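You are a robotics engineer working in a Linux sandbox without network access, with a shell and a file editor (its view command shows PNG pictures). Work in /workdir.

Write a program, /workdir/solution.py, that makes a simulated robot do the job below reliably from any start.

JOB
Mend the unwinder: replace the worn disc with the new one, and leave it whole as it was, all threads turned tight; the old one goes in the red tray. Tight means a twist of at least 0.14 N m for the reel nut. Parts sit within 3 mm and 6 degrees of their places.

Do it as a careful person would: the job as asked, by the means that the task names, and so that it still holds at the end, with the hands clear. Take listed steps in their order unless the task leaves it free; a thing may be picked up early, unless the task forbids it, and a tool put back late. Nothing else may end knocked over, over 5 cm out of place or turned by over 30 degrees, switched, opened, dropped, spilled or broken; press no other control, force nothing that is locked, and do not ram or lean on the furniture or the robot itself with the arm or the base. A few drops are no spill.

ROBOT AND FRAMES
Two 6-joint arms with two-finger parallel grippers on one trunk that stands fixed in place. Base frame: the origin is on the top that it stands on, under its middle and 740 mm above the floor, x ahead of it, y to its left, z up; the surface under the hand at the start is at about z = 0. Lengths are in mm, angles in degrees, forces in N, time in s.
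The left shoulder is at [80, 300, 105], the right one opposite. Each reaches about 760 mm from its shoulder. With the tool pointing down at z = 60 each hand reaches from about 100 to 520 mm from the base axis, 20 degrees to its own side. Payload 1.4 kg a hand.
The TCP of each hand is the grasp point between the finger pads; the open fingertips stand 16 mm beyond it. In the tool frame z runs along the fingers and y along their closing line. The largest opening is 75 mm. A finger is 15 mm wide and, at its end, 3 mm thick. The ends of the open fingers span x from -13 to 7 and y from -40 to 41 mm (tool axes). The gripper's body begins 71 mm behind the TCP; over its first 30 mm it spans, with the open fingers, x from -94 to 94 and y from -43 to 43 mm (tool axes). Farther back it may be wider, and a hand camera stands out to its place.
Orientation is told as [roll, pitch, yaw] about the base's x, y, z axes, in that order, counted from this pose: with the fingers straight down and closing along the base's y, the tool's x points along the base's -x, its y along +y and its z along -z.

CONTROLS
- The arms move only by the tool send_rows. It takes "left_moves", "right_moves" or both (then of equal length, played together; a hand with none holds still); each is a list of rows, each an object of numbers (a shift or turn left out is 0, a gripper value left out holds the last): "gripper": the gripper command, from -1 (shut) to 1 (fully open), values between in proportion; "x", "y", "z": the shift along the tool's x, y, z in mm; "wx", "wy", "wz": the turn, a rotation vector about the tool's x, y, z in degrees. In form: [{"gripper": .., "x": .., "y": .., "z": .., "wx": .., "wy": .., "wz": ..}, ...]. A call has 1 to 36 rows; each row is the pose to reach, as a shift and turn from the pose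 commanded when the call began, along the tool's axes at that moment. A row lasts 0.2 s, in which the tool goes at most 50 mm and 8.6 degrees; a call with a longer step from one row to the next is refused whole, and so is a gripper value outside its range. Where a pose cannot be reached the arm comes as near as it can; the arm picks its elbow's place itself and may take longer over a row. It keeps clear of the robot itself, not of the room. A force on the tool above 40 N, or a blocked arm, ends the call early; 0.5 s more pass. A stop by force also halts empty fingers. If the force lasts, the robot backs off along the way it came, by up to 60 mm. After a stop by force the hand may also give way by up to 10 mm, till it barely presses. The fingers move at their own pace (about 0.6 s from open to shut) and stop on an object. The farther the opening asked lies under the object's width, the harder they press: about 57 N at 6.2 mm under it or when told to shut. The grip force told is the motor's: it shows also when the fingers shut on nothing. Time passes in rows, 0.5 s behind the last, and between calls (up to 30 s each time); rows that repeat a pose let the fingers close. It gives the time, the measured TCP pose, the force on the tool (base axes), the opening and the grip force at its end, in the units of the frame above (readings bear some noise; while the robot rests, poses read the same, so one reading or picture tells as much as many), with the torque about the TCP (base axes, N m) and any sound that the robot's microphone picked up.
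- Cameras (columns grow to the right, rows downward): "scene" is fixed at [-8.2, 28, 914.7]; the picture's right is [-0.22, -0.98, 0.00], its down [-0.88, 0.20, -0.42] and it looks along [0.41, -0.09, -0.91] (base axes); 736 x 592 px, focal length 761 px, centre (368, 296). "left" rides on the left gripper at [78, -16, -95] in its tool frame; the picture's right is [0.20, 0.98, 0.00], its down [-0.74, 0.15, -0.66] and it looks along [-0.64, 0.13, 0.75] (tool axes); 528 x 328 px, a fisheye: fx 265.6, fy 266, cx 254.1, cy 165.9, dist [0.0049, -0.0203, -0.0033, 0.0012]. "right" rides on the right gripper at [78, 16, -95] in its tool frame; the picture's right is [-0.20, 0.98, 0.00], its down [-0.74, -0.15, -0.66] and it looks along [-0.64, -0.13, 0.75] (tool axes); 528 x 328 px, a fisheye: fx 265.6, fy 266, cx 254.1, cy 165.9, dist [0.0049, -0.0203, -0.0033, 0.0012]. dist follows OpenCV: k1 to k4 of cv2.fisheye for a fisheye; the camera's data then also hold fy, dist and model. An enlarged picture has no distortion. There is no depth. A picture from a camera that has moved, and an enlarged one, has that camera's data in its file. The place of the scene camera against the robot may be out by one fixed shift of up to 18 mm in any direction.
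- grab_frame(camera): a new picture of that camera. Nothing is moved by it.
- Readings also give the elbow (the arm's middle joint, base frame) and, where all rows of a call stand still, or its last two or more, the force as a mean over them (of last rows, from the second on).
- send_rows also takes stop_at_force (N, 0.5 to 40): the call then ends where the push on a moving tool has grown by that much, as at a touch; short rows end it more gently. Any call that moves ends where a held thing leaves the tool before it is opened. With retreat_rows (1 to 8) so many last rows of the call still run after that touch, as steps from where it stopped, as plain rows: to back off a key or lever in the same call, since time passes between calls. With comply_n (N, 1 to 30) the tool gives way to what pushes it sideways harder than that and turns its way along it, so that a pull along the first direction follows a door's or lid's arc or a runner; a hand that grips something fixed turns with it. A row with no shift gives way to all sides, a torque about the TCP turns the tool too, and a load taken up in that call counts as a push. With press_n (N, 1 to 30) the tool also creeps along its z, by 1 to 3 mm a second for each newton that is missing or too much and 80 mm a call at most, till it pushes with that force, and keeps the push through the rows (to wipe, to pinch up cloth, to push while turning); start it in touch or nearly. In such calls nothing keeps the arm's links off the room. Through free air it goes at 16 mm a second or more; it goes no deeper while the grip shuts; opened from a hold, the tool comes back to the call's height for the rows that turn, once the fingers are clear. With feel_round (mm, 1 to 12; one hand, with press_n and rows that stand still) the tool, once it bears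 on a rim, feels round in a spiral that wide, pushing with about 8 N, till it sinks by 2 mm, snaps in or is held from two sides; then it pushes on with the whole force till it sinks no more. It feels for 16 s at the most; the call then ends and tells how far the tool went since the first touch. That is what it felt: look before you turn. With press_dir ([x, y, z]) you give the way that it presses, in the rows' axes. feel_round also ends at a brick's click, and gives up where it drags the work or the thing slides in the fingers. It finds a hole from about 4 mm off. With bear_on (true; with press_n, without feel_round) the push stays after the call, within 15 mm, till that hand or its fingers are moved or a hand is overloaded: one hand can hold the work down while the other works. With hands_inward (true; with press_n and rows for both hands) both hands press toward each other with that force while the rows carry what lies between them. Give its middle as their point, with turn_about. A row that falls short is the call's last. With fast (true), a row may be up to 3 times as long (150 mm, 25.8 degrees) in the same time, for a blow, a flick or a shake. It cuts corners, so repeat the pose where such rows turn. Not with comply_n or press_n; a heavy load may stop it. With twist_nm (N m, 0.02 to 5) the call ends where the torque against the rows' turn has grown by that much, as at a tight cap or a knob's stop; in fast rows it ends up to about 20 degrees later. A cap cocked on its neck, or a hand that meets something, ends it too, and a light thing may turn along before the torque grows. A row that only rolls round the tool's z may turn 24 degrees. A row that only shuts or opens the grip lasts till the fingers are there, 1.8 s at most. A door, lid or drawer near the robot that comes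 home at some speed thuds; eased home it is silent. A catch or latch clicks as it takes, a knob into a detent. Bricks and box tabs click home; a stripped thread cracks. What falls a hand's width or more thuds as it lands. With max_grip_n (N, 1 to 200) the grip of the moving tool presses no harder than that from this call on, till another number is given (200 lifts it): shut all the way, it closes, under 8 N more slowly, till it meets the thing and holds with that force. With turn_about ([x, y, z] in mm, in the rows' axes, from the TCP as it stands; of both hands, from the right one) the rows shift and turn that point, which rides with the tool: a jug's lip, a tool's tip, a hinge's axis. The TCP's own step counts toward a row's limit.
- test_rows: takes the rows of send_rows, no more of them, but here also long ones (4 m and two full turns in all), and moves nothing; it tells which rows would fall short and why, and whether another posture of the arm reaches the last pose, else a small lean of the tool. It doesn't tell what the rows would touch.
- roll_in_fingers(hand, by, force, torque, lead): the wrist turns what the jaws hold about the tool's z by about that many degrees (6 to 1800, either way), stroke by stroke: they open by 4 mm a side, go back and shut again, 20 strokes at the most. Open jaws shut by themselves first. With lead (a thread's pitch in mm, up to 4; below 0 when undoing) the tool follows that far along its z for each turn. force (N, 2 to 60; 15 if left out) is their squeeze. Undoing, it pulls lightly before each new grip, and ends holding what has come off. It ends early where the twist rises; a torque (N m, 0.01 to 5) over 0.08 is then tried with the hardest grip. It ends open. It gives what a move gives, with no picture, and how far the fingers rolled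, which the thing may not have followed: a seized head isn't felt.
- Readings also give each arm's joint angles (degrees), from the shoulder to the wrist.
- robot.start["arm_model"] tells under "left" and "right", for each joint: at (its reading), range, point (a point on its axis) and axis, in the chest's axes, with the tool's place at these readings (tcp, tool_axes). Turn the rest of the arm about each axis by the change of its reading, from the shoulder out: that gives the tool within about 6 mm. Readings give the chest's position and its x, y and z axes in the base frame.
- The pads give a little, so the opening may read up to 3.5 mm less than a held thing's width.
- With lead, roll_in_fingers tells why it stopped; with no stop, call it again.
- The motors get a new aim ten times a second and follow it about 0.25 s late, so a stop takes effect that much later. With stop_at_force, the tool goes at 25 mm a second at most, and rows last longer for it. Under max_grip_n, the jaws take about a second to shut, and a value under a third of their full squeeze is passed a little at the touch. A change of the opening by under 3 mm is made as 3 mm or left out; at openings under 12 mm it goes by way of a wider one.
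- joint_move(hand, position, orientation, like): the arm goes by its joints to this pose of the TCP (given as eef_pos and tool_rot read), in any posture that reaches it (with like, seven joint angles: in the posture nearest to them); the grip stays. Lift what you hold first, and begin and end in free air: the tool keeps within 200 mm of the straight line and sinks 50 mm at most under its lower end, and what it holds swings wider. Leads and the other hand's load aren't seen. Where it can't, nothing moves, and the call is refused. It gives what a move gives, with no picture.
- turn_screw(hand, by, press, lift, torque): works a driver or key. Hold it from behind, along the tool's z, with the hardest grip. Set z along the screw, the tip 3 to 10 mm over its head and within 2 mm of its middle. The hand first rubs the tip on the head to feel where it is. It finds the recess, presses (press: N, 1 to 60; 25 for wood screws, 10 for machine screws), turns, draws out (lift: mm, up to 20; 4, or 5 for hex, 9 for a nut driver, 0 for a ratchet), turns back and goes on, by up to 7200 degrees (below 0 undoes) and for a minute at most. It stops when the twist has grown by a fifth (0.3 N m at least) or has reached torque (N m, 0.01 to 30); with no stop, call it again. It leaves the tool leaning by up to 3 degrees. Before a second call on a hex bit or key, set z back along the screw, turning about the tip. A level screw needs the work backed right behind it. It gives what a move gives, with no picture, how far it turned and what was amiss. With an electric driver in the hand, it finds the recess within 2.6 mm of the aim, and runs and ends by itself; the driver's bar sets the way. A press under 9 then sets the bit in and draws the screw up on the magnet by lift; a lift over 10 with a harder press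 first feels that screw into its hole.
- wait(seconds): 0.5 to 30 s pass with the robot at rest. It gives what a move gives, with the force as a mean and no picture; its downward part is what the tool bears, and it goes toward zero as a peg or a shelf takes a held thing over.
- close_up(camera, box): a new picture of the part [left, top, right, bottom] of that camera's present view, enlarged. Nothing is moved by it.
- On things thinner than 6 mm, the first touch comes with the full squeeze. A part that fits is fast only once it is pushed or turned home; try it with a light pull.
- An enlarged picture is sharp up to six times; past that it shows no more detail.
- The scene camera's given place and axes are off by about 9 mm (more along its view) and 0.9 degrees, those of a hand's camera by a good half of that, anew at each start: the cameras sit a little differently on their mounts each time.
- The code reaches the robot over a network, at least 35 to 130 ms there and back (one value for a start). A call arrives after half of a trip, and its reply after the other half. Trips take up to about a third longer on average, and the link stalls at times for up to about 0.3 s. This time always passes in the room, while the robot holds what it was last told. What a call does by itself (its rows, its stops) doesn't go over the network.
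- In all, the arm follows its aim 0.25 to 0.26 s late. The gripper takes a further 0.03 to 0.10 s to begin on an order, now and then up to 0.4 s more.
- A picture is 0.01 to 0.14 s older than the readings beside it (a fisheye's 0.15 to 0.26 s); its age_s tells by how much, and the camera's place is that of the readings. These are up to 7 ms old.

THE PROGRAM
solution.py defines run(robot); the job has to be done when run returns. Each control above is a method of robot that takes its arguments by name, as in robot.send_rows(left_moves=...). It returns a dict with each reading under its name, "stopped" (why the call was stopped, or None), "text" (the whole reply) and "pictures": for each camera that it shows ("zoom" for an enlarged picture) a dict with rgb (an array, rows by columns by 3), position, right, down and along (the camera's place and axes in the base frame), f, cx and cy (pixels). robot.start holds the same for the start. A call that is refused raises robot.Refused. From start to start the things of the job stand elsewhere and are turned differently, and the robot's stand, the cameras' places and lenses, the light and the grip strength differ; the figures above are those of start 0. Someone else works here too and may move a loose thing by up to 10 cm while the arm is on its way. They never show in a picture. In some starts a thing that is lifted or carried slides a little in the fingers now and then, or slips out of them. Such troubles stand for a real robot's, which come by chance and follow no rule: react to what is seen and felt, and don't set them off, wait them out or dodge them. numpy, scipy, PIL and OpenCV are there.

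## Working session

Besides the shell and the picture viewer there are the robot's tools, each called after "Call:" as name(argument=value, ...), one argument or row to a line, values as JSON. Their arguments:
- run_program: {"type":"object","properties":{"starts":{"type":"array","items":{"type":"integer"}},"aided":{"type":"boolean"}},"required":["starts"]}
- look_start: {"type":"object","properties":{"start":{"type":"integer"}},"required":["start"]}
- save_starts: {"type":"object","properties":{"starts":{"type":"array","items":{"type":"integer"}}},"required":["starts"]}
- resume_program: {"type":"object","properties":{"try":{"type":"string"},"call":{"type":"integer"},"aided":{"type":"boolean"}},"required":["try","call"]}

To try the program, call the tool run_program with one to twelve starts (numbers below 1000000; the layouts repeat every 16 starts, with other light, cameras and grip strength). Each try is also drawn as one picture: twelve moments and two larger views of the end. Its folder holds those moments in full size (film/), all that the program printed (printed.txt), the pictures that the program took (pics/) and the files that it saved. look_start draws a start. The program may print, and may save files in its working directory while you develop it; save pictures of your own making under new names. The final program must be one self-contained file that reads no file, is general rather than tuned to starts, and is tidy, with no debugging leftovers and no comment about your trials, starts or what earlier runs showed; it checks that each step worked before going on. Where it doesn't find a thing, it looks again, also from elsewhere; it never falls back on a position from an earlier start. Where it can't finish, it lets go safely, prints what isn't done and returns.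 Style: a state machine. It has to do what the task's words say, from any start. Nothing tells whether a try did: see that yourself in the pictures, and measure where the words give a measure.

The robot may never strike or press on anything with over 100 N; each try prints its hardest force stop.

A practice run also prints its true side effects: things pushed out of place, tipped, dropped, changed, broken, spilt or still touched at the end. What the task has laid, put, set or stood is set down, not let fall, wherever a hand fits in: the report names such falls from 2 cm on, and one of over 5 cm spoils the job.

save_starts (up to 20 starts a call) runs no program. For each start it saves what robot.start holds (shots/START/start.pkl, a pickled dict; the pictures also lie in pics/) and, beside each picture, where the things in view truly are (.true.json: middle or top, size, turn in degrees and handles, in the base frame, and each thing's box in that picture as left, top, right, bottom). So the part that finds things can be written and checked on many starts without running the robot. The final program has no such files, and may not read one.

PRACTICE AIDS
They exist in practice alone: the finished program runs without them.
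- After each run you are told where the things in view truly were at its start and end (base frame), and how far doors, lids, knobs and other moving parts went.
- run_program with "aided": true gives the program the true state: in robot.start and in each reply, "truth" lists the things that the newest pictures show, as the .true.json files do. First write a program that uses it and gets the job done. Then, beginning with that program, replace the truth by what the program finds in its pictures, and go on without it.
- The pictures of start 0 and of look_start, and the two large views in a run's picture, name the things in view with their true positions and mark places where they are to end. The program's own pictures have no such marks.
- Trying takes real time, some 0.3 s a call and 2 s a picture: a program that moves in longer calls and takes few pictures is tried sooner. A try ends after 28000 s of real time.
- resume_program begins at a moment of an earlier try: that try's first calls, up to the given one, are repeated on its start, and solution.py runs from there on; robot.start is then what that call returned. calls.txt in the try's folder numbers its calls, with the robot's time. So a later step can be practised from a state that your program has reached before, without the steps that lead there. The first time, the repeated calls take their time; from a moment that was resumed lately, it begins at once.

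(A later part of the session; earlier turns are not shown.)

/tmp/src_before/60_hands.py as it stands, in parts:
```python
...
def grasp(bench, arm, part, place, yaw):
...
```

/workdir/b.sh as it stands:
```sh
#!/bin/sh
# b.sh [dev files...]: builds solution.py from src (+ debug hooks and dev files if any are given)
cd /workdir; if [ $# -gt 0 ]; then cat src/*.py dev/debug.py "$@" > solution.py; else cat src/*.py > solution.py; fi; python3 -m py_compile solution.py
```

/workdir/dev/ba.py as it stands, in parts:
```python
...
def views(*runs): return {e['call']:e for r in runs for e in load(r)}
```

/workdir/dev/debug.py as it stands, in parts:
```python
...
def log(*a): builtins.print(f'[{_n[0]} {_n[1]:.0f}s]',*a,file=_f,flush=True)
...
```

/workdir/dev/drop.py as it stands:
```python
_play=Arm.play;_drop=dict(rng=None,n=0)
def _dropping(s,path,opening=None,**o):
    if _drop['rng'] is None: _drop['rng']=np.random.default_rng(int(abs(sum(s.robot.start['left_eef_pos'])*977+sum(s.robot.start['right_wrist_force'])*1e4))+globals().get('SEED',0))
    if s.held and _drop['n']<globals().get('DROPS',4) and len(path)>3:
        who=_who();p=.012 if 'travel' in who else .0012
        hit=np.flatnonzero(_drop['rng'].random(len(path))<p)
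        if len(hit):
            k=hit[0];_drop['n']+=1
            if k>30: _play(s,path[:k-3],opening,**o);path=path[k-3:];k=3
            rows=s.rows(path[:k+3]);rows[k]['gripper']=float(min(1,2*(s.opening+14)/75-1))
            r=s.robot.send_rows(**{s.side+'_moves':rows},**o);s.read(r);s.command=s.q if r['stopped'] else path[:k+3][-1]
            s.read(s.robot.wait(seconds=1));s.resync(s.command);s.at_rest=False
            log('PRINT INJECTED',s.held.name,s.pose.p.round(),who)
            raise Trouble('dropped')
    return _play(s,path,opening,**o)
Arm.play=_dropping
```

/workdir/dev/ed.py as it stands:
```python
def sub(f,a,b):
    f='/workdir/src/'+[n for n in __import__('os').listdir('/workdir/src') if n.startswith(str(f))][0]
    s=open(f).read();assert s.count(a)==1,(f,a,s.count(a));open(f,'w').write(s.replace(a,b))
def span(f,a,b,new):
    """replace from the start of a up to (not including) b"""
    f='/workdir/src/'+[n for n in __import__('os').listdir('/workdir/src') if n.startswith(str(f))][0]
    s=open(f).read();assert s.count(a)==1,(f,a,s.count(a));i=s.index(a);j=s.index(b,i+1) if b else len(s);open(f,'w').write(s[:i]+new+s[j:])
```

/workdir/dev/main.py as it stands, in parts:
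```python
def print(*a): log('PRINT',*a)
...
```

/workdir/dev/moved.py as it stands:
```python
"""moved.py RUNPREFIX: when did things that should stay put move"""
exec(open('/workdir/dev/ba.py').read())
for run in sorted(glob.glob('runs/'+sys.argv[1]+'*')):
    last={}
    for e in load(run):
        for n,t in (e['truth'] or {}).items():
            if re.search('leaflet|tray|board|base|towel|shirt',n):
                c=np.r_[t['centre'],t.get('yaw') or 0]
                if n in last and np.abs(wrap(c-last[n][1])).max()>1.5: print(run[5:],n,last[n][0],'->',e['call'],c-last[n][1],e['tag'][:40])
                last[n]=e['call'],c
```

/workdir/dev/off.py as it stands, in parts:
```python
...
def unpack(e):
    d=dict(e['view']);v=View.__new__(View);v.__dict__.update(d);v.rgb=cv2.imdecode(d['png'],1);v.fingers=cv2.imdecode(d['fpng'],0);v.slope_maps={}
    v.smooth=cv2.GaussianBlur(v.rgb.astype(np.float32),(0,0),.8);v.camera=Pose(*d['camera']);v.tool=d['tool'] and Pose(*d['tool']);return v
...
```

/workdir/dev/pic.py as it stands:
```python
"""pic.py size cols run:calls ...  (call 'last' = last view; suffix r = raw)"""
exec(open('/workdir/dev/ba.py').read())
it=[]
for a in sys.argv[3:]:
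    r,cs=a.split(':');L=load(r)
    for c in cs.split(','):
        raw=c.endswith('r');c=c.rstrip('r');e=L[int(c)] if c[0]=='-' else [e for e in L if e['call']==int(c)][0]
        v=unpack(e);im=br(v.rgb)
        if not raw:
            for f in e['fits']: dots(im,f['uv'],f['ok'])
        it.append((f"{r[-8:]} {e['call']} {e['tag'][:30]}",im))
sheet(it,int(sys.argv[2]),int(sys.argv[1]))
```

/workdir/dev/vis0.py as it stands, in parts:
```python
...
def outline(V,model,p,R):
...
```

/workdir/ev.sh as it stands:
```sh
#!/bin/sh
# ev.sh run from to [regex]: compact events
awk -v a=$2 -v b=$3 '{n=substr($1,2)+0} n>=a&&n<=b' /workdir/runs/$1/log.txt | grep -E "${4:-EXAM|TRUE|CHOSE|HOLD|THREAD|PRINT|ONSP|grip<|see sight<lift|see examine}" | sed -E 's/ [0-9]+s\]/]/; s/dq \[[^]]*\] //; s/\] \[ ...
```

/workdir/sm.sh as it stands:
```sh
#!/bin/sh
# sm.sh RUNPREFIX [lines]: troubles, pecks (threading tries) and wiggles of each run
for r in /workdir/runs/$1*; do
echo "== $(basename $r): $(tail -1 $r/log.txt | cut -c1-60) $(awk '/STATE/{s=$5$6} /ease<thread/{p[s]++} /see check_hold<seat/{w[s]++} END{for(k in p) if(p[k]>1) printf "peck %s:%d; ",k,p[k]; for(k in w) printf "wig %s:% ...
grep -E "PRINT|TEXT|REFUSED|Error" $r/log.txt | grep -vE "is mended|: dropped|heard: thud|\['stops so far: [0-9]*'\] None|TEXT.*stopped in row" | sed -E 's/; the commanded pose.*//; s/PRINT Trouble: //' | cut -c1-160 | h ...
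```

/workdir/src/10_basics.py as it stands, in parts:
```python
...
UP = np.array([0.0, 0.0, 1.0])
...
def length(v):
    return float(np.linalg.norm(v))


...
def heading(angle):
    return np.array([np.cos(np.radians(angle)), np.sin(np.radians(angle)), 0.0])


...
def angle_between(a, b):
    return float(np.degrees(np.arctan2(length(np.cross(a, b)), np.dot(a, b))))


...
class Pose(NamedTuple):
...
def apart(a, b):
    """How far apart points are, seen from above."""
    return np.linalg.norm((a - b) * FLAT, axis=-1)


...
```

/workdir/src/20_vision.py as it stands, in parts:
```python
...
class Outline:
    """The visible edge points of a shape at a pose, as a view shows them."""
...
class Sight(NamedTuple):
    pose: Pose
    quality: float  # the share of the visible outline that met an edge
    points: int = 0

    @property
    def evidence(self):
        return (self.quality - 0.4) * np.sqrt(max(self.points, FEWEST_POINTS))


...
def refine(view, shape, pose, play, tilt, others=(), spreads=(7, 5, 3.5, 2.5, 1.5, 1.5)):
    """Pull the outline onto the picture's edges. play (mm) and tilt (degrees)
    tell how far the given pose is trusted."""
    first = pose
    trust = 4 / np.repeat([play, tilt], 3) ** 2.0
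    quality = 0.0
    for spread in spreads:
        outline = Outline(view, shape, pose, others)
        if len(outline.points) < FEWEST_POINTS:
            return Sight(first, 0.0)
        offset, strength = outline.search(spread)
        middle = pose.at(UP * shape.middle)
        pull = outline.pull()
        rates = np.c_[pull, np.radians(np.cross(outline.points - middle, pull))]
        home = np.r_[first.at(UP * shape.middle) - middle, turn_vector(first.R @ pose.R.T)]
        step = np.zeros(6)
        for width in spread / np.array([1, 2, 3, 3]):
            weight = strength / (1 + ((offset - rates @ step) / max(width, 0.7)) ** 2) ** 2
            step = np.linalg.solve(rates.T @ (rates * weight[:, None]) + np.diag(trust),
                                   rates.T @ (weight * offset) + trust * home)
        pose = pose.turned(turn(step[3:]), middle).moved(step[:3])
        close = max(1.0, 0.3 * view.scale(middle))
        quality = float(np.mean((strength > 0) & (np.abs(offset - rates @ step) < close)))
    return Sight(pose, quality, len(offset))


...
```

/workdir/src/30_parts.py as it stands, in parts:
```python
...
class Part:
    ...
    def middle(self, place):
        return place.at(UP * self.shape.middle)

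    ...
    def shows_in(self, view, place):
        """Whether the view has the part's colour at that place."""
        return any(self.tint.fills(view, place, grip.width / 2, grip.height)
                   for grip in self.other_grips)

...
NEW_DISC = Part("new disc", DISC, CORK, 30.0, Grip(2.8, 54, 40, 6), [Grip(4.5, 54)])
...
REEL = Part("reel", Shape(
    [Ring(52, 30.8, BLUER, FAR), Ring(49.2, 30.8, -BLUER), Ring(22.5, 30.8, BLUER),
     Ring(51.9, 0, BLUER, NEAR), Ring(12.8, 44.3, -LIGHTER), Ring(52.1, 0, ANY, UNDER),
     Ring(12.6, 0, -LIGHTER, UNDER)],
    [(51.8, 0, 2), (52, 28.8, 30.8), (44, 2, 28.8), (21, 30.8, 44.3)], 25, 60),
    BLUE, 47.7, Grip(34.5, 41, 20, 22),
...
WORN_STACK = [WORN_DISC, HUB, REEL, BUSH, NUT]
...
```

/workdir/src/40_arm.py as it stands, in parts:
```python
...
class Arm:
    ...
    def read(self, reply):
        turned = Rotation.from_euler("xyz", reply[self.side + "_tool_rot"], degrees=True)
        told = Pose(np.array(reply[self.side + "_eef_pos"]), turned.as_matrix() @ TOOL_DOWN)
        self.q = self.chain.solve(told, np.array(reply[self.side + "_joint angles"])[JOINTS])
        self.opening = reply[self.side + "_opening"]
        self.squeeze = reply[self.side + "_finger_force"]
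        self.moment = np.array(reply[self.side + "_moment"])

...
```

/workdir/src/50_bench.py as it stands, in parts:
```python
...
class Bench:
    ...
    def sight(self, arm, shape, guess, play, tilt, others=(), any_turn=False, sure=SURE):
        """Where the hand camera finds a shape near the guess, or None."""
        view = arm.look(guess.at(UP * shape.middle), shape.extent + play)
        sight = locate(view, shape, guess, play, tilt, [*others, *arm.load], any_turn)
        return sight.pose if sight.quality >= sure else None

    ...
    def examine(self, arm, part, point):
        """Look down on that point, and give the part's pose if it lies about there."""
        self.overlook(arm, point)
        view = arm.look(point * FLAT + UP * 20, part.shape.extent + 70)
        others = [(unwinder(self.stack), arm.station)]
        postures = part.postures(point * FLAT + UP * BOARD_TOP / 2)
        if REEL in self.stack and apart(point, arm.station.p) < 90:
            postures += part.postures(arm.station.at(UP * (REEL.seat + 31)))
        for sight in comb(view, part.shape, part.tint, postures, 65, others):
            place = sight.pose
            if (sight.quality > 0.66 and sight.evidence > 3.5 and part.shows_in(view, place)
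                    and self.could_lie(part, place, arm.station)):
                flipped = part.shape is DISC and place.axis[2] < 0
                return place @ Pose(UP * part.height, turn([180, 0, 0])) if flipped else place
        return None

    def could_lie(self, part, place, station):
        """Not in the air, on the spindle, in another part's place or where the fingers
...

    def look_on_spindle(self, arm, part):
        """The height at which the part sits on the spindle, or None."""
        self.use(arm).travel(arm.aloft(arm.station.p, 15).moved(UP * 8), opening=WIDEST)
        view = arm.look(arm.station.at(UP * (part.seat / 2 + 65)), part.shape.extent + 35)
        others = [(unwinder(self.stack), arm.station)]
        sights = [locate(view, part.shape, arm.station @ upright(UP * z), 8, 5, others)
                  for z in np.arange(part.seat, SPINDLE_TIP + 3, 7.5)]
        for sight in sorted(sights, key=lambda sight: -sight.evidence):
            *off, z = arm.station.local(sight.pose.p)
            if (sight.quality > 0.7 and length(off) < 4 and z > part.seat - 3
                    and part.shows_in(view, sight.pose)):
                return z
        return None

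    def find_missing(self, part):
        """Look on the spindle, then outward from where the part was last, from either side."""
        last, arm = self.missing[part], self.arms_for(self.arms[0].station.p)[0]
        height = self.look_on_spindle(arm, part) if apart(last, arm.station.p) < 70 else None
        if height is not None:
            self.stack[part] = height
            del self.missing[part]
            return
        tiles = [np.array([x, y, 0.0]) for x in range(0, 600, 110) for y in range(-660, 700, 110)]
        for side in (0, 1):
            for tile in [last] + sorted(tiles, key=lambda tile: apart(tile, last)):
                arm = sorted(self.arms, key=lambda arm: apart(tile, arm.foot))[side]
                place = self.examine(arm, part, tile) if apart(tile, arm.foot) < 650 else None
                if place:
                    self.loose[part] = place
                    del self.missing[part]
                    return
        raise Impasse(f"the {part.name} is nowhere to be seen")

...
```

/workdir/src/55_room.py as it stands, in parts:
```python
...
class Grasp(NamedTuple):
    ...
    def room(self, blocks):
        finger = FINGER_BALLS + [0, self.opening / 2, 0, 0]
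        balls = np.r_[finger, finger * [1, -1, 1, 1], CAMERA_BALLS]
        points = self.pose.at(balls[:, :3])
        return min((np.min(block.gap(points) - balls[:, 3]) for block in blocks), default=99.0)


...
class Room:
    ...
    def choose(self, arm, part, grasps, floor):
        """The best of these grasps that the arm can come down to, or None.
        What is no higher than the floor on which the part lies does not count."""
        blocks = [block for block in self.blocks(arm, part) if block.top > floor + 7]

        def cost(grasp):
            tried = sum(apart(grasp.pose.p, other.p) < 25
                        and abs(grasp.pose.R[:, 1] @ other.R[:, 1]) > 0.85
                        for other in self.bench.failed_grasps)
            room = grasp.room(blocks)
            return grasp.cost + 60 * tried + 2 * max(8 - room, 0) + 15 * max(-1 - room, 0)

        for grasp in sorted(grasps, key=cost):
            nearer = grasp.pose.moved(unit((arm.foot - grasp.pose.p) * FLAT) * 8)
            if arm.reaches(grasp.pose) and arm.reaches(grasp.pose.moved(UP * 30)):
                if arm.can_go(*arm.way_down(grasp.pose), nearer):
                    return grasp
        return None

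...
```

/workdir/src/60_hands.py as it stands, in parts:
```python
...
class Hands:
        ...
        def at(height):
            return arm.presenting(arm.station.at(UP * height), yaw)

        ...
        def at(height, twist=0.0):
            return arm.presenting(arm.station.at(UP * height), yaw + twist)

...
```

```bash
cd /workdir && ./ev.sh 020_start39 617 790 'EXAM.*-> \(|TRUE|grip<close' | head -8; python3 dev/pic.py 300 4 020_start31:702,706,726,789 020_start39:647,676,691,757 2>&1 | tail -1
```

```text
[637] EXAM r reel hub [330. -110.] -> (([337.7, -61.1, 31.7]), 93, -45)
[637] TRUE reel hub [322, -197, 17] tilt 127 [-20, 55]
[642] EXAM r reel hub [337.7 -61.1] -> (([321.5, -74.4, 30.4]), 88, -46)
[642] TRUE reel hub [322, -197, 17] tilt 127 [-20, 55]
[666] EXAM r reel hub [321.5 -74.4] -> (([345.1, -52.8, 34. ]), 87, -46)
[666] TRUE reel hub [322, -197, 17] tilt 127 [-20, 55]
[671] EXAM r reel hub [345.1 -52.8] -> (([353.5, -45.7, 28. ]), 88, -46)
[671] TRUE reel hub [322, -197, 17] tilt 127 [-20, 55]
```

View /workdir/pics/a.png

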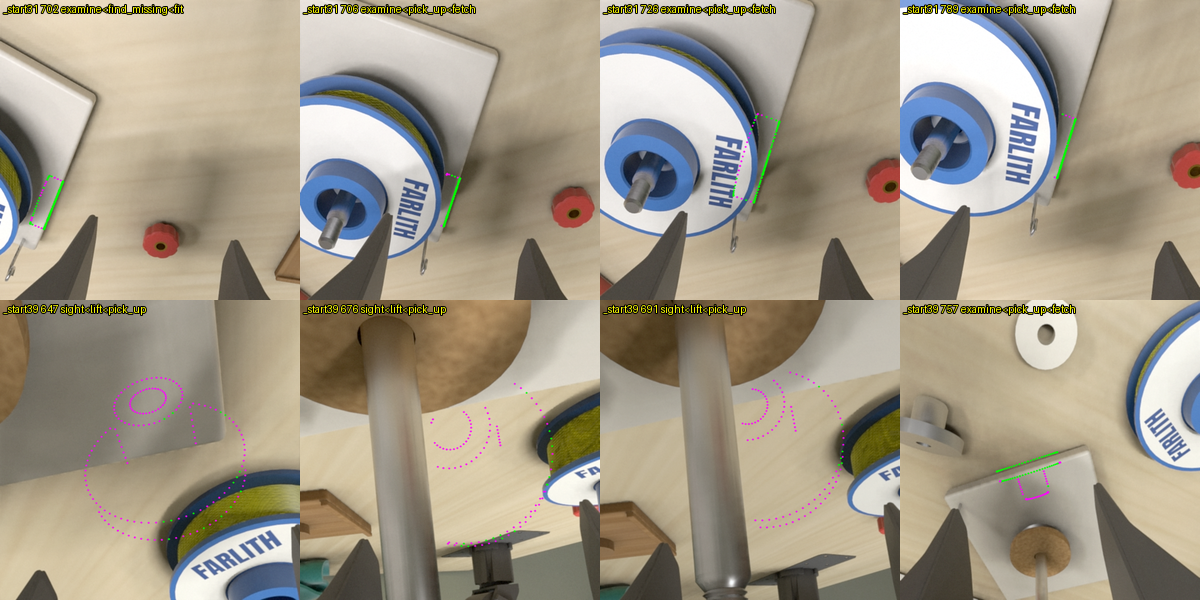

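```bash
cd /workdir && python3 - <<'EOF'
exec(open('dev/ed.py').read())
sub(20,"    points: int = 0\n","    points: int = 0\n    weakest: float = 0.0  # the same share for the direction of edge that fared worst\n")
sub(20,"""        quality = float(np.mean((strength > 0) & (np.abs(offset - rates @ step) < close)))
    return Sight(pose, quality, len(offset))""","""        met = (strength > 0) & (np.abs(offset - rates @ step) < close)
    facing = (outline.normals @ np.array([heading(a)[:2] for a in range(0, 180, 10)]).T) ** 4
    return Sight(pose, met.mean(), len(met), np.min(met @ facing / (facing.sum(0) + 2)))""")
sub(20,"    quality = 0.0\n    for spread","    for spread")
EOF
cat > dev/t12.py <<'EOF'
exec(open('/workdir/dev/ba.py').read())
good,bad={},{}
for run in sorted(glob.glob('runs/020*')+glob.glob('runs/018*2[37]')):
    V=views(run);txt=open(run+'/log.txt').read()
    for c,n,res in re.findall(r'\[(\d+) \d+s\] EXAM [lr] ([a-z ]+) \[.*?-> (.)',txt):
        e=V[int(c)];part=[p for p in WORN_STACK+[NEW_DISC] if p.name==n][0]
        if not e['fits']: continue
        T=e['truth'].get('string reel' if part is REEL else n);f=e['fits'][0];P=Pose(*f['pose']);v=unpack(e)
        true=T and apart(P.at(UP*part.height/2),np.array(T['centre']))<28
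        if not len(f['uv']): continue
        o=Outline(v,part.shape,P);j=np.linalg.norm(f['uv'][:,None]-o.pixels[None],axis=2).argmin(1)
        fc=(o.normals[j]@np.array([heading(a)[:2] for a in range(0,180,10)]).T)**4;w=np.min(f['ok']@fc/(fc.sum(0)+2))
        if true and (res=='N' or w<.62): good.setdefault(n,[]).append(f"{run[-2:]}:{c}{'!' if res=='N' else ''} q{f['q']:.2f} n{len(j)} w{w:.2f} t{angle_between(P.axis,UP):.0f}/{T['tilt']};")
        if not true and f['q']>.6: bad.setdefault(n,[]).append(f"{w:.2f}{'A' if res!='N' else ''}")
for d in good,bad:
    for k,v in d.items(): print(k,*v)
EOF
python3 dev/t12.py
```

```text
reel hub 39:785 q0.67 n201 w0.55 t120/127;
centring bush 0.23A 0.25A 0.36A 0.26A 0.26 0.28 0.28 0.02A 0.14A 0.29A 0.32 0.47A 0.18 0.03A 0.59A 0.00 0.51
reel nut 0.13 0.13 0.03
reel hub 0.10 0.04 0.73 0.00A 0.12A 0.13 0.22A 0.87A 0.11A 0.06A 0.04A 0.05A 0.05 0.04 0.63 0.01
```

```bash
cd /workdir && python3 - <<'EOF'
exec(open('dev/ed.py').read())
sub(50,"""            if (sight.quality > 0.66 and sight.evidence > 3.5 and part.shows_in(view, place)
                    and self.could_lie(part, place, arm.station)):""","""            if (sight.quality > 0.66 and sight.weakest > 0.5 and sight.evidence > 3.5
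                    and part.shows_in(view, place) and self.could_lie(part, place, arm.station)):""")
sub(50,"    def look_on_spindle(self",'''    def confirm(self, arm, part, place):
        """Look at a part until two looks in a row agree. Gives its pose, or None."""
        for _ in range(3):
            before, place = place, self.examine(arm, part, part.middle(place))
            if place is None or length(part.middle(place) - part.middle(before)) < 8:
                return place
        return None

    def look_on_spindle(self''')
sub(50,"""                place = self.examine(arm, part, tile) if apart(tile, arm.foot) < 650 else None
                if place:""","""                place = apart(tile, arm.foot) < 650 and self.examine(arm, part, tile)
                place = place and self.confirm(arm, part, place)
                if place:""")
sub(55,"        for grasp in sorted(grasps, key=cost):","        for grasp in sorted((grasp for grasp in grasps if grasp.room(blocks) > -9), key=cost):")
EOF
python3 dev/lint.py; echo "DROPS=5;MAX_CALLS=2600" > dev/opt.py; sed -i 's/p=.012 if/p=.016 if/' dev/drop.py; ./b.sh dev/opt.py dev/drop.py dev/main.py
```

```text
(no output)
```

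Call:
run_program(
  starts=[33,34,37,38,40,41,43,44],
  aided=true,
)

```text
start 33: the program ran to its end; ended at 502 s after 405 calls; force stops 0; side effects: none; picture: runs/021_start33/film.png
truly, at the start (base frame, mm): unwinder base middle [290.0, 98.0, 59.0], turned -118.0 degrees; new disc middle [422.0, 391.0, 21.0], turned 92.0 degrees; string reel middle [290.0, 98.0, 70.0], turned -118.0 degrees; centring bush middle [290.0, 98.0, 93.0], turned -118.0 degrees; reel nut middle [290.0, 98.0, 112.0], turned -118.0 degrees; red tray top [377.0, -103.0, 4.0], turned 116.0 degrees; spares board middle [422.0, 391.0, 8.0], turned -88.0 degrees; red t-shirt middle [417.0, -444.0, 32.0], its own corners (two of the hem, then the upper outer ends) [[496.0, -440.0, 1.0], [424.0, -448.0, 1.0], [368.0, -346.0, 1.0], [472.0, -521.0, 1.0]], the middle of its top edge [333.0, -422.0, 5.0], 21% lying open; red tray middle [377.0, -103.0, 15.0], turned -64.0 degrees; unwinder leaflet middle [624.0, 126.0, 133.0], turned -86.0 degrees; towel middle [405.0, 679.0, 22.0], its own corners [[314.0, 662.0, 4.0], [368.0, 728.0, 4.0], [354.0, 763.0, 13.0], [534.0, 588.0, 10.0]], 25% lying open
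truly, at the end (base frame, mm): unwinder base middle [290.0, 98.0, 59.0], turned -118.0 degrees; new disc middle [422.0, 391.0, 21.0], turned 92.0 degrees; string reel middle [290.0, 98.0, 70.0], turned -118.0 degrees; centring bush middle [290.0, 98.0, 93.0], turned -118.0 degrees; reel nut middle [130.0, -3.0, 9.0], turned 17.0 degrees; red tray top [377.0, -103.0, 4.0], turned 116.0 degrees; spares board middle [422.0, 391.0, 8.0], turned -88.0 degrees; red t-shirt middle [417.0, -444.0, 32.0], its own corners (two of the hem, then the upper outer ends) [[496.0, -440.0, 1.0], [424.0, -448.0, 1.0], [368.0, -346.0, 1.0], [472.0, -521.0, 1.0]], the middle of its top edge [333.0, -422.0, 5.0], 21% lying open; red tray middle [377.0, -103.0, 15.0], turned -64.0 degrees; towel middle [405.0, 679.0, 22.0], its own corners [[314.0, 662.0, 4.0], [368.0, 728.0, 4.0], [354.0, 763.0, 13.0], [534.0, 588.0, 10.0]], 25% lying open; unwinder leaflet middle [624.0, 126.0, 133.0], turned -86.0 degrees

start 34: the program ran to its end; ended at 1602 s after 1139 calls; force stops 0; side effects: none; picture: runs/021_start34/film.png
truly, at the start (base frame, mm): unwinder base middle [293.0, 83.0, 59.0], turned -143.0 degrees; new disc middle [386.0, 301.0, 21.0], turned 107.0 degrees; string reel middle [293.0, 83.0, 70.0], turned -143.0 degrees; centring bush middle [293.0, 83.0, 93.0], turned -143.0 degrees; reel nut middle [293.0, 83.0, 112.0], turned -143.0 degrees; red tray top [388.0, -259.0, 4.0], turned 83.0 degrees; spares board middle [386.0, 301.0, 8.0], turned -73.0 degrees; red tray middle [388.0, -259.0, 15.0], turned -97.0 degrees; red t-shirt middle [367.0, -544.0, 32.0], its own corners (two of the hem, then the upper outer ends) [[446.0, -540.0, 1.0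], [374.0, -548.0, 1.0], [318.0, -446.0, 1.0], [422.0, -621.0, 1.0]], the middle of its top edge [283.0, -522.0, 5.0], 21% lying open; towel middle [355.0, 579.0, 22.0], its own corners [[264.0, 562.0, 4.0], [318.0, 628.0, 4.0], [304.0, 663.0, 13.0], [484.0, 488.0, 10.0]], 25% lying open; unwinder leaflet middle [595.0, 12.0, 133.0], turned -90.0 degrees
truly, at the end (base frame, mm): unwinder base middle [293.0, 83.0, 59.0], turned -143.0 degrees; new disc middle [293.0, 83.0, 34.0], turned 66.0 degrees; reel hub middle [293.0, 84.0, 54.0], turned -149.0 degrees; string reel middle [293.0, 84.0, 70.0], turned -51.0 degrees; centring bush middle [293.0, 84.0, 92.0], turned -143.0 degrees; reel nut middle [293.0, 83.0, 111.0], turned 105.0 degrees; worn disc middle [391.0, -260.0, 9.0], turned 160.0 degrees; red tray top [388.0, -259.0, 4.0], turned 83.0 degrees; spares board middle [386.0, 301.0, 8.0], turned -73.0 degrees; red tray middle [388.0, -259.0, 15.0], turned -97.0 degrees; red t-shirt middle [367.0, -544.0, 32.0], its own corners (two of the hem, then the upper outer ends) [[446.0, -540.0, 1.0], [374.0, -548.0, 1.0], [318.0, -446.0, 1.0], [422.0, -621.0, 1.0]], the middle of its top edge [283.0, -522.0, 5.0], 21% lying open; towel middle [355.0, 579.0, 22.0], its own corners [[264.0, 562.0, 4.0], [318.0, 628.0, 4.0], [304.0, 663.0, 13.0], [484.0, 488.0, 10.0]], 25% lying open

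start 37: the program ran to its end; ended at 1619 s after 1148 calls; force stops 0; side effects: none; picture: runs/021_start37/film.png
truly, at the start (base frame, mm): unwinder base middle [351.0, -148.0, 59.0], turned -73.0 degrees; new disc middle [358.0, 78.0, 21.0], turned 101.0 degrees; string reel middle [351.0, -148.0, 70.0], turned -73.0 degrees; centring bush middle [351.0, -148.0, 93.0], turned -73.0 degrees; reel nut middle [351.0, -148.0, 112.0], turned -73.0 degrees; worn disc middle [351.0, -148.0, 35.0], turned -73.0 degrees; red tray top [311.0, -410.0, 4.0], turned 70.0 degrees; towel middle [305.0, 379.0, 22.0], its own corners [[214.0, 362.0, 4.0], [268.0, 428.0, 4.0], [254.0, 463.0, 13.0], [434.0, 288.0, 10.0]], 25% lying open; unwinder leaflet middle [557.0, -260.0, 133.0], turned -87.0 degrees; red tray middle [311.0, -410.0, 15.0], turned -110.0 degrees; spares board middle [358.0, 78.0, 8.0], turned -79.0 degrees
truly, at the end (base frame, mm): unwinder base middle [351.0, -148.0, 59.0], turned -73.0 degrees; new disc middle [351.0, -147.0, 34.0], turned 68.0 degrees; string reel middle [351.0, -148.0, 70.0], turned -74.0 degrees; centring bush middle [352.0, -148.0, 92.0], turned -62.0 degrees; reel nut middle [351.0, -148.0, 111.0], turned 123.0 degrees; worn disc middle [323.0, -415.0, 9.0], turned -157.0 degrees; red tray top [327.0, -414.0, 4.0], turned 68.0 degrees; towel middle [305.0, 379.0, 22.0], its own corners [[214.0, 362.0, 4.0], [268.0, 428.0, 4.0], [254.0, 463.0, 13.0], [434.0, 288.0, 10.0]], 25% lying open; red tray middle [327.0, -414.0, 15.0], turned -112.0 degrees; unwinder leaflet middle [557.0, -260.0, 133.0], turned -87.0 degrees; spares board middle [358.0, 78.0, 8.0], turned -79.0 degrees; red t-shirt middle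 [317.0, -744.0, 32.0], its own corners (two of the hem, then the upper outer ends) [[396.0, -740.0, 1.0], [324.0, -748.0, 1.0], [268.0, -646.0, 1.0], [372.0, -821.0, 1.0]], the middle of its top edge [233.0, -722.0, 5.0], 21% lying open

start 38: the program ran to its end; ended at 1360 s after 961 calls; force stops 0; side effects: none; picture: runs/021_start38/film.png
truly, at the start (base frame, mm): unwinder base middle [250.0, -79.0, 59.0], turned -53.0 degrees; new disc middle [291.0, 127.0, 21.0], turned 63.0 degrees; string reel middle [250.0, -79.0, 70.0], turned -53.0 degrees; centring bush middle [250.0, -79.0, 93.0], turned -53.0 degrees; reel nut middle [250.0, -79.0, 112.0], turned -53.0 degrees; red tray top [324.0, -407.0, 4.0], turned 118.0 degrees; towel middle [355.0, 429.0, 22.0], its own corners [[264.0, 412.0, 4.0], [318.0, 478.0, 4.0], [304.0, 513.0, 13.0], [484.0, 338.0, 10.0]], 25% lying open; red tray middle [324.0, -407.0, 15.0], turned -62.0 degrees; spares board middle [291.0, 127.0, 8.0], turned -117.0 degrees; unwinder leaflet middle [580.0, -102.0, 133.0], turned -97.0 degrees; red t-shirt middle [367.0, -694.0, 32.0], its own corners (two of the hem, then the upper outer ends) [[446.0, -690.0, 1.0], [374.0, -698.0, 1.0], [318.0, -596.0, 1.0], [422.0, -771.0, 1.0]], the middle of its top edge [283.0, -672.0, 5.0], 21% lying open
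truly, at the end (base frame, mm): unwinder base middle [250.0, -79.0, 59.0], turned -53.0 degrees; new disc middle [250.0, -79.0, 34.0], turned 7.0 degrees; string reel middle [251.0, -78.0, 70.0], turned -54.0 degrees; centring bush middle [250.0, -78.0, 92.0], turned 4.0 degrees; reel nut middle [250.0, -79.0, 111.0], turned 133.0 degrees; worn disc middle [341.0, -436.0, 9.0], turned -161.0 degrees; red tray top [324.0, -407.0, 4.0], turned 118.0 degrees; red tray middle [324.0, -407.0, 15.0], turned -62.0 degrees; towel middle [355.0, 429.0, 22.0], its own corners [[264.0, 412.0, 4.0], [318.0, 478.0, 4.0], [304.0, 513.0, 13.0], [484.0, 338.0, 10.0]], 25% lying open; spares board middle [291.0, 127.0, 8.0], turned -117.0 degrees; unwinder leaflet middle [580.0, -102.0, 133.0], turned -97.0 degrees; red t-shirt middle [367.0, -694.0, 32.0], its own corners (two of the hem, then the upper outer ends) [[446.0, -690.0, 1.0], [374.0, -698.0, 1.0], [318.0, -596.0, 1.0], [422.0, -771.0, 1.0]], the middle of its top edge [283.0, -672.0, 5.0], 21% lying open

start 40: the program ran to its end; ended at 2617 s after 1624 calls; force stops 0; side effects: none; picture: runs/021_start40/film.png
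truly, at the start (base frame, mm): unwinder base middle [224.0, -139.0, 59.0], turned -163.0 degrees; new disc middle [317.0, 64.0, 21.0], turned 83.0 degrees; string reel middle [224.0, -139.0, 70.0], turned -163.0 degrees; centring bush middle [224.0, -139.0, 93.0], turned -163.0 degrees; reel nut middle [224.0, -139.0, 112.0], turned -163.0 degrees; red tray top [360.0, -469.0, 4.0], turned 115.0 degrees; towel middle [355.0, 379.0, 22.0], its own corners [[264.0, 362.0, 4.0], [318.0, 428.0, 4.0], [304.0, 463.0, 13.0], [484.0, 288.0, 10.0]], 25% lying open; red tray middle [360.0, -469.0, 15.0], turned -65.0 degrees; unwinder leaflet middle [621.0, -156.0, 133.0], turned -89.0 degrees; spares board middle [317.0, 64.0, 8.0], turned -97.0 degrees
truly, at the end (base frame, mm): unwinder base middle [224.0, -139.0, 59.0], turned -163.0 degrees; new disc middle [224.0, -139.0, 35.0], turned 147.0 degrees; string reel middle [223.0, -139.0, 70.0], turned 155.0 degrees; centring bush middle [224.0, -139.0, 93.0], turned -166.0 degrees; reel nut middle [210.0, -131.0, 117.0], turned -134.0 degrees; worn disc middle [358.0, -470.0, 9.0], turned 102.0 degrees; red tray top [360.0, -469.0, 4.0], turned 115.0 degrees; towel middle [355.0, 379.0, 22.0], its own corners [[264.0, 362.0, 4.0], [318.0, 428.0, 4.0], [304.0, 463.0, 13.0], [484.0, 288.0, 10.0]], 25% lying open; red tray middle [360.0, -469.0, 15.0], turned -65.0 degrees; spares board middle [317.0, 64.0, 8.0], turned -97.0 degrees; unwinder leaflet middle [621.0, -156.0, 133.0], turned -89.0 degrees; red t-shirt middle [367.0, -744.0, 32.0], its own corners (two of the hem, then the upper outer ends) [[446.0, -740.0, 1.0], [374.0, -748.0, 1.0], [318.0, -646.0, 1.0], [422.0, -821.0, 1.0]], the middle of its top edge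 [283.0, -722.0, 5.0], 21% lying open

start 41: the program ran to its end; ended at 1761 s after 1227 calls; force stops 0; side effects: none; picture: runs/021_start41/film.png
truly, at the start (base frame, mm): unwinder base middle [263.0, 118.0, 59.0], turned -95.0 degrees; new disc middle [430.0, 290.0, 21.0], turned 89.0 degrees; string reel middle [263.0, 118.0, 70.0], turned -95.0 degrees; centring bush middle [263.0, 118.0, 93.0], turned -95.0 degrees; reel nut middle [263.0, 118.0, 112.0], turned -95.0 degrees; worn disc middle [263.0, 118.0, 35.0], turned -95.0 degrees; red tray top [404.0, -227.0, 4.0], turned 111.0 degrees; spares board middle [430.0, 290.0, 8.0], turned -91.0 degrees; red tray middle [404.0, -227.0, 15.0], turned -69.0 degrees; red t-shirt middle [417.0, -544.0, 32.0], its own corners (two of the hem, then the upper outer ends) [[496.0, -540.0, 1.0], [424.0, -548.0, 1.0], [368.0, -446.0, 1.0], [472.0, -621.0, 1.0]], the middle of its top edge [333.0, -522.0, 5.0], 21% lying open; towel middle [405.0, 579.0, 22.0], its own corners [[314.0, 562.0, 4.0], [368.0, 628.0, 4.0], [354.0, 663.0, 13.0], [534.0, 488.0, 10.0]], 25% lying open; unwinder leaflet middle [621.0, -75.0, 133.0], turned -94.0 degrees
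truly, at the end (base frame, mm): unwinder base middle [263.0, 119.0, 59.0], turned -95.0 degrees; new disc middle [263.0, 118.0, 35.0], turned 73.0 degrees; reel hub middle [263.0, 119.0, 54.0], turned -124.0 degrees; string reel middle [263.0, 119.0, 70.0], turned -95.0 degrees; centring bush middle [264.0, 119.0, 92.0], turned -79.0 degrees; reel nut middle [263.0, 119.0, 111.0], turned 99.0 degrees; worn disc middle [400.0, -233.0, 9.0], turned -169.0 degrees; red tray top [406.0, -227.0, 4.0], turned 111.0 degrees; red tray middle [406.0, -227.0, 15.0], turned -69.0 degrees; spares board middle [430.0, 290.0, 8.0], turned -91.0 degrees; red t-shirt middle [417.0, -544.0, 32.0], its own corners (two of the hem, then the upper outer ends) [[496.0, -540.0, 1.0], [424.0, -548.0, 1.0], [368.0, -446.0, 1.0], [472.0, -621.0, 1.0]], the middle of its top edge [333.0, -522.0, 5.0], 21% lying open; towel middle [405.0, 579.0, 22.0], its own corners [[314.0, 562.0, 4.0], [368.0, 628.0, 4.0], [354.0, 663.0, 13.0], [534.0, 488.0, 10.0]], 25% lying open; unwinder leaflet middle [654.0, -87.0, 133.0], turned -104.0 degrees

start 43: the program ran to its end; ended at 1463 s after 1029 calls; force stops 0; side effects: none; picture: runs/021_start43/film.png
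truly, at the start (base frame, mm): unwinder base middle [179.0, -97.0, 59.0], turned -98.0 degrees; new disc middle [361.0, 117.0, 21.0], turned 111.0 degrees; string reel middle [179.0, -97.0, 70.0], turned -98.0 degrees; centring bush middle [179.0, -97.0, 93.0], turned -98.0 degrees; reel nut middle [179.0, -97.0, 112.0], turned -98.0 degrees; red tray top [318.0, -360.0, 4.0], turned 123.0 degrees; red tray middle [318.0, -360.0, 15.0], turned -57.0 degrees; towel middle [355.0, 429.0, 22.0], its own corners [[264.0, 412.0, 4.0], [318.0, 478.0, 4.0], [304.0, 513.0, 13.0], [484.0, 338.0, 10.0]], 25% lying open; spares board middle [361.0, 117.0, 8.0], turned -69.0 degrees; unwinder leaflet middle [580.0, -101.0, 133.0], turned -92.0 degrees; red t-shirt middle [367.0, -694.0, 32.0], its own corners (two of the hem, then the upper outer ends) [[446.0, -690.0, 1.0], [374.0, -698.0, 1.0], [318.0, -596.0, 1.0], [422.0, -771.0, 1.0]], the middle of its top edge [283.0, -672.0, 5.0], 21% lying open
truly, at the end (base frame, mm): unwinder base middle [179.0, -97.0, 59.0], turned -98.0 degrees; new disc middle [179.0, -97.0, 34.0], turned 70.0 degrees; string reel middle [178.0, -98.0, 70.0], turned -93.0 degrees; centring bush middle [179.0, -97.0, 92.0], turned -93.0 degrees; reel nut middle [179.0, -97.0, 111.0], turned -66.0 degrees; worn disc middle [313.0, -360.0, 9.0], turned -156.0 degrees; red tray top [318.0, -360.0, 4.0], turned 123.0 degrees; red tray middle [318.0, -360.0, 15.0], turned -57.0 degrees; towel middle [355.0, 429.0, 22.0], its own corners [[264.0, 412.0, 4.0], [318.0, 478.0, 4.0], [304.0, 513.0, 13.0], [484.0, 338.0, 10.0]], 25% lying open; spares board middle [361.0, 117.0, 8.0], turned -69.0 degrees; red t-shirt middle [367.0, -694.0, 32.0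], its own corners (two of the hem, then the upper outer ends) [[446.0, -690.0, 1.0], [374.0, -698.0, 1.0], [318.0, -596.0, 1.0], [422.0, -771.0, 1.0]], the middle of its top edge [283.0, -672.0, 5.0], 21% lying open; unwinder leaflet middle [580.0, -101.0, 133.0], turned -92.0 degrees

start 44: the program ran to its end; ended at 1633 s after 1110 calls; force stops 0; side effects: none; picture: runs/021_start44/film.png
truly, at the start (base frame, mm): unwinder base middle [210.0, -139.0, 59.0], turned -133.0 degrees; new disc middle [290.0, 145.0, 21.0], turned 80.0 degrees; string reel middle [210.0, -139.0, 70.0], turned -133.0 degrees; centring bush middle [210.0, -139.0, 93.0], turned -133.0 degrees; reel nut middle [210.0, -139.0, 112.0], turned -133.0 degrees; red tray top [304.0, -363.0, 4.0], turned 72.0 degrees; red tray middle [304.0, -363.0, 15.0], turned -108.0 degrees; towel middle [355.0, 429.0, 22.0], its own corners [[264.0, 412.0, 4.0], [318.0, 478.0, 4.0], [304.0, 513.0, 13.0], [484.0, 338.0, 10.0]], 25% lying open; spares board middle [290.0, 145.0, 8.0], turned -100.0 degrees; unwinder leaflet middle [580.0, -167.0, 133.0], turned -82.0 degrees; red t-shirt middle [367.0, -694.0, 32.0], its own corners (two of the hem, then the upper outer ends) [[446.0, -690.0, 1.0], [374.0, -698.0, 1.0], [318.0, -596.0, 1.0], [422.0, -771.0, 1.0]], the middle of its top edge [283.0, -672.0, 5.0], 21% lying open
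truly, at the end (base frame, mm): unwinder base middle [210.0, -139.0, 59.0], turned -133.0 degrees; new disc middle [210.0, -139.0, 35.0], turned -5.0 degrees; string reel middle [210.0, -139.0, 70.0], turned -134.0 degrees; centring bush middle [210.0, -139.0, 92.0], turned -45.0 degrees; reel nut middle [210.0, -139.0, 111.0], turned 61.0 degrees; worn disc middle [306.0, -362.0, 9.0], turned -176.0 degrees; red tray top [304.0, -360.0, 4.0], turned 70.0 degrees; red tray middle [304.0, -360.0, 15.0], turned -110.0 degrees; towel middle [355.0, 429.0, 22.0], its own corners [[264.0, 412.0, 4.0], [318.0, 478.0, 4.0], [304.0, 513.0, 13.0], [484.0, 338.0, 10.0]], 25% lying open; spares board middle [290.0, 145.0, 8.0], turned -100.0 degrees; unwinder leaflet middle [580.0, -167.0, 133.0], turned -82.0 degrees; red t-shirt middle [367.0, -694.0, 32.0], its own corners (two of the hem, then the upper outer ends) [[446.0, -690.0, 1.0], [374.0, -698.0, 1.0], [318.0, -596.0, 1.0], [422.0, -771.0, 1.0]], the middle of its top edge [283.0, -672.0, 5.0], 21% lying open
```

```bash
cd /workdir; ./sm.sh 021 18 | sed -E 's/PRINT INJECTED/INJ/; s/ (travel|ease)<.*$//; s/ TW .* fr [0-9.]+//; s/ [0-9]+s\]/]/; s/the (left|right) arm was stopped: stopped in row [0-9]+//'; python3 dev/moved.py 021 | cut -c1-110; grep -A9 Error runs/021_start33/log.txt | cut -c1-150 | head -12
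```

```text
== 021_start33: [405] END real 837  TW fr  NUT 110.93
[264] the reel nut is not to be seen on the spindle.
[279] the reel nut is not to be seen on the spindle.
[294] the reel nut is not to be seen on the spindle.
[309] the reel nut is not to be seen on the spindle.
[324] the reel nut is not to be seen on the spindle.
[339] the reel nut is not to be seen on the spindle.
[354] the reel nut is not to be seen on the spindle.
[369] the reel nut is not to be seen on the spindle.
[384] the reel nut is not to be seen on the spindle.
[399] the reel nut is not to be seen on the spindle.
[405] PRINT Not done: unscrew the reel nut; park the reel nut; park the centring bush; park the reel; park the reel hub; discard the worn disc; fit the new
== 021_start34: [1139] END real 2707  NUT 102.21
[302] INJ reel nut [287. 215. 166.]
[351] INJ reel nut [314. 137. 161.]
[469] INJ reel [308.  87. 127.]
[505] INJ reel [166.   7. 186.]
[742] INJ reel [311.  89. 115.]
== 021_start37: [1148] END real 2763 wig centringbush:1;  NUT 100.72
[310] INJ reel nut [ 329. -389.  157.]
[355] INJ centring bush [ 288. -513.  171.]
[431] INJ reel hub [ 265. -534.   62.]
[458]  (right hand): the held thing left the tool
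[500] neither hand can get at the new disc.
[576] INJ reel hub [ 347. -153.  172.]
[652] INJ reel [210. -27. 192.]
[721] the fingers do not get down to the centring bush.
[1132] the nut is not down on its seat.
[1142] the nut is not down on its seat.
[1148] PRINT Not done: inspect.
== 021_start38: [961] END real 2218 peck reelnut:3; wig reelreal:1;  NUT 103.64
[285] INJ reel nut [ 304. -378.  162.]
[329] INJ centring bush [ 246. -458.  171.]
[370] INJ reel [134.  49.  83.]
[460] neither hand can get at the new disc.
[491] INJ new disc [307. 126. 161.]
[631] INJ reel [132.  26. 193.]
== 021_start40: [1624] END real 3606 peck reelnut:13; wig centringbush:1;  TW fr  NUT 110.54
[402] INJ reel [149.   4. 137.]
[486] neither hand can get at the new disc.
[613] INJ reel [ 219. -138.  146.]
[664] INJ centring bush [ 404. -189.  164.]
[786] INJ reel nut [ 218. -135.  131.]
[1201] the reel nut is nowhere to be seen.
[1618] the reel nut is nowhere to be seen.
[1624] PRINT Not done: fit the reel nut; tighten the reel nut; inspect.
== 021_start41: [1227] END real 2895 wig centringbush:1; wig reelreal:1;  NUT 101.34
[336] INJ centring bush [315. 236. 168.]
[502] neither hand can get at the new disc.
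[576] INJ reel hub [266. 127. 172.]
[612] INJ reel hub [296. 176. 164.]
[688] INJ reel [136.  -7. 133.]
[766] INJ centring bush [584. 200. 178.]
[794] the fingers do not get down to the centring bush.
[815] the fingers do not get down to the centring bush.
== 021_start43: [1029] END real 2561 wig reelreal:1;  NUT 101.42
[291] the reel nut has slipped out of the fingers.
[292]  (right hand): the held thing left the tool
[334] INJ centring bush [388. -27. 113.]
[436]  (right hand): the held thing left the tool
[510] INJ new disc [174. -94.  69.]
[536]   TEXT send_rows ["right hand out of reach, approached as far as the arm can: row 3 (row 3: the arm would meet the robot's body; short by 4.0 mm and 
[595] the reel is not to be seen from close by.
[702] INJ reel nut [ 244. -527.  159.]
== 021_start44: [1110] END real 2677 peck reelnut:3; wig centringbush:1;  NUT 101.74
[303] INJ centring bush [360.  17. 176.]
[488] INJ reel hub [ 213. -142.  177.]
[576] INJ reel [135.   3. 193.]
[683] INJ centring bush [ 375. -176.  164.]
[715] INJ centring bush [ 240. -135.  174.]
021_start37 red tray 490 -> 497 [ 3. -2.  0.  0.] sight<set_down<discard
021_start37 red tray 717 -> 732 [12. -2.  0. -2.] examine<pick_up<fetch
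021_start41 red tray 756 -> 762 [2. 0. 0. 0.] check_hold<lift<pick_up
021_start41 unwinder leaflet 785 -> 790 [ 37. -14.   0.  -9.] sight<lift<pick_up
021_start41 unwinder leaflet 811 -> 827 [-3.  2.  0.  0.] examine<pick_up<fetch
021_start44 red tray 787 -> 794 [ 0.  3.  0. -2.] check_hold<lift<pick_up
```

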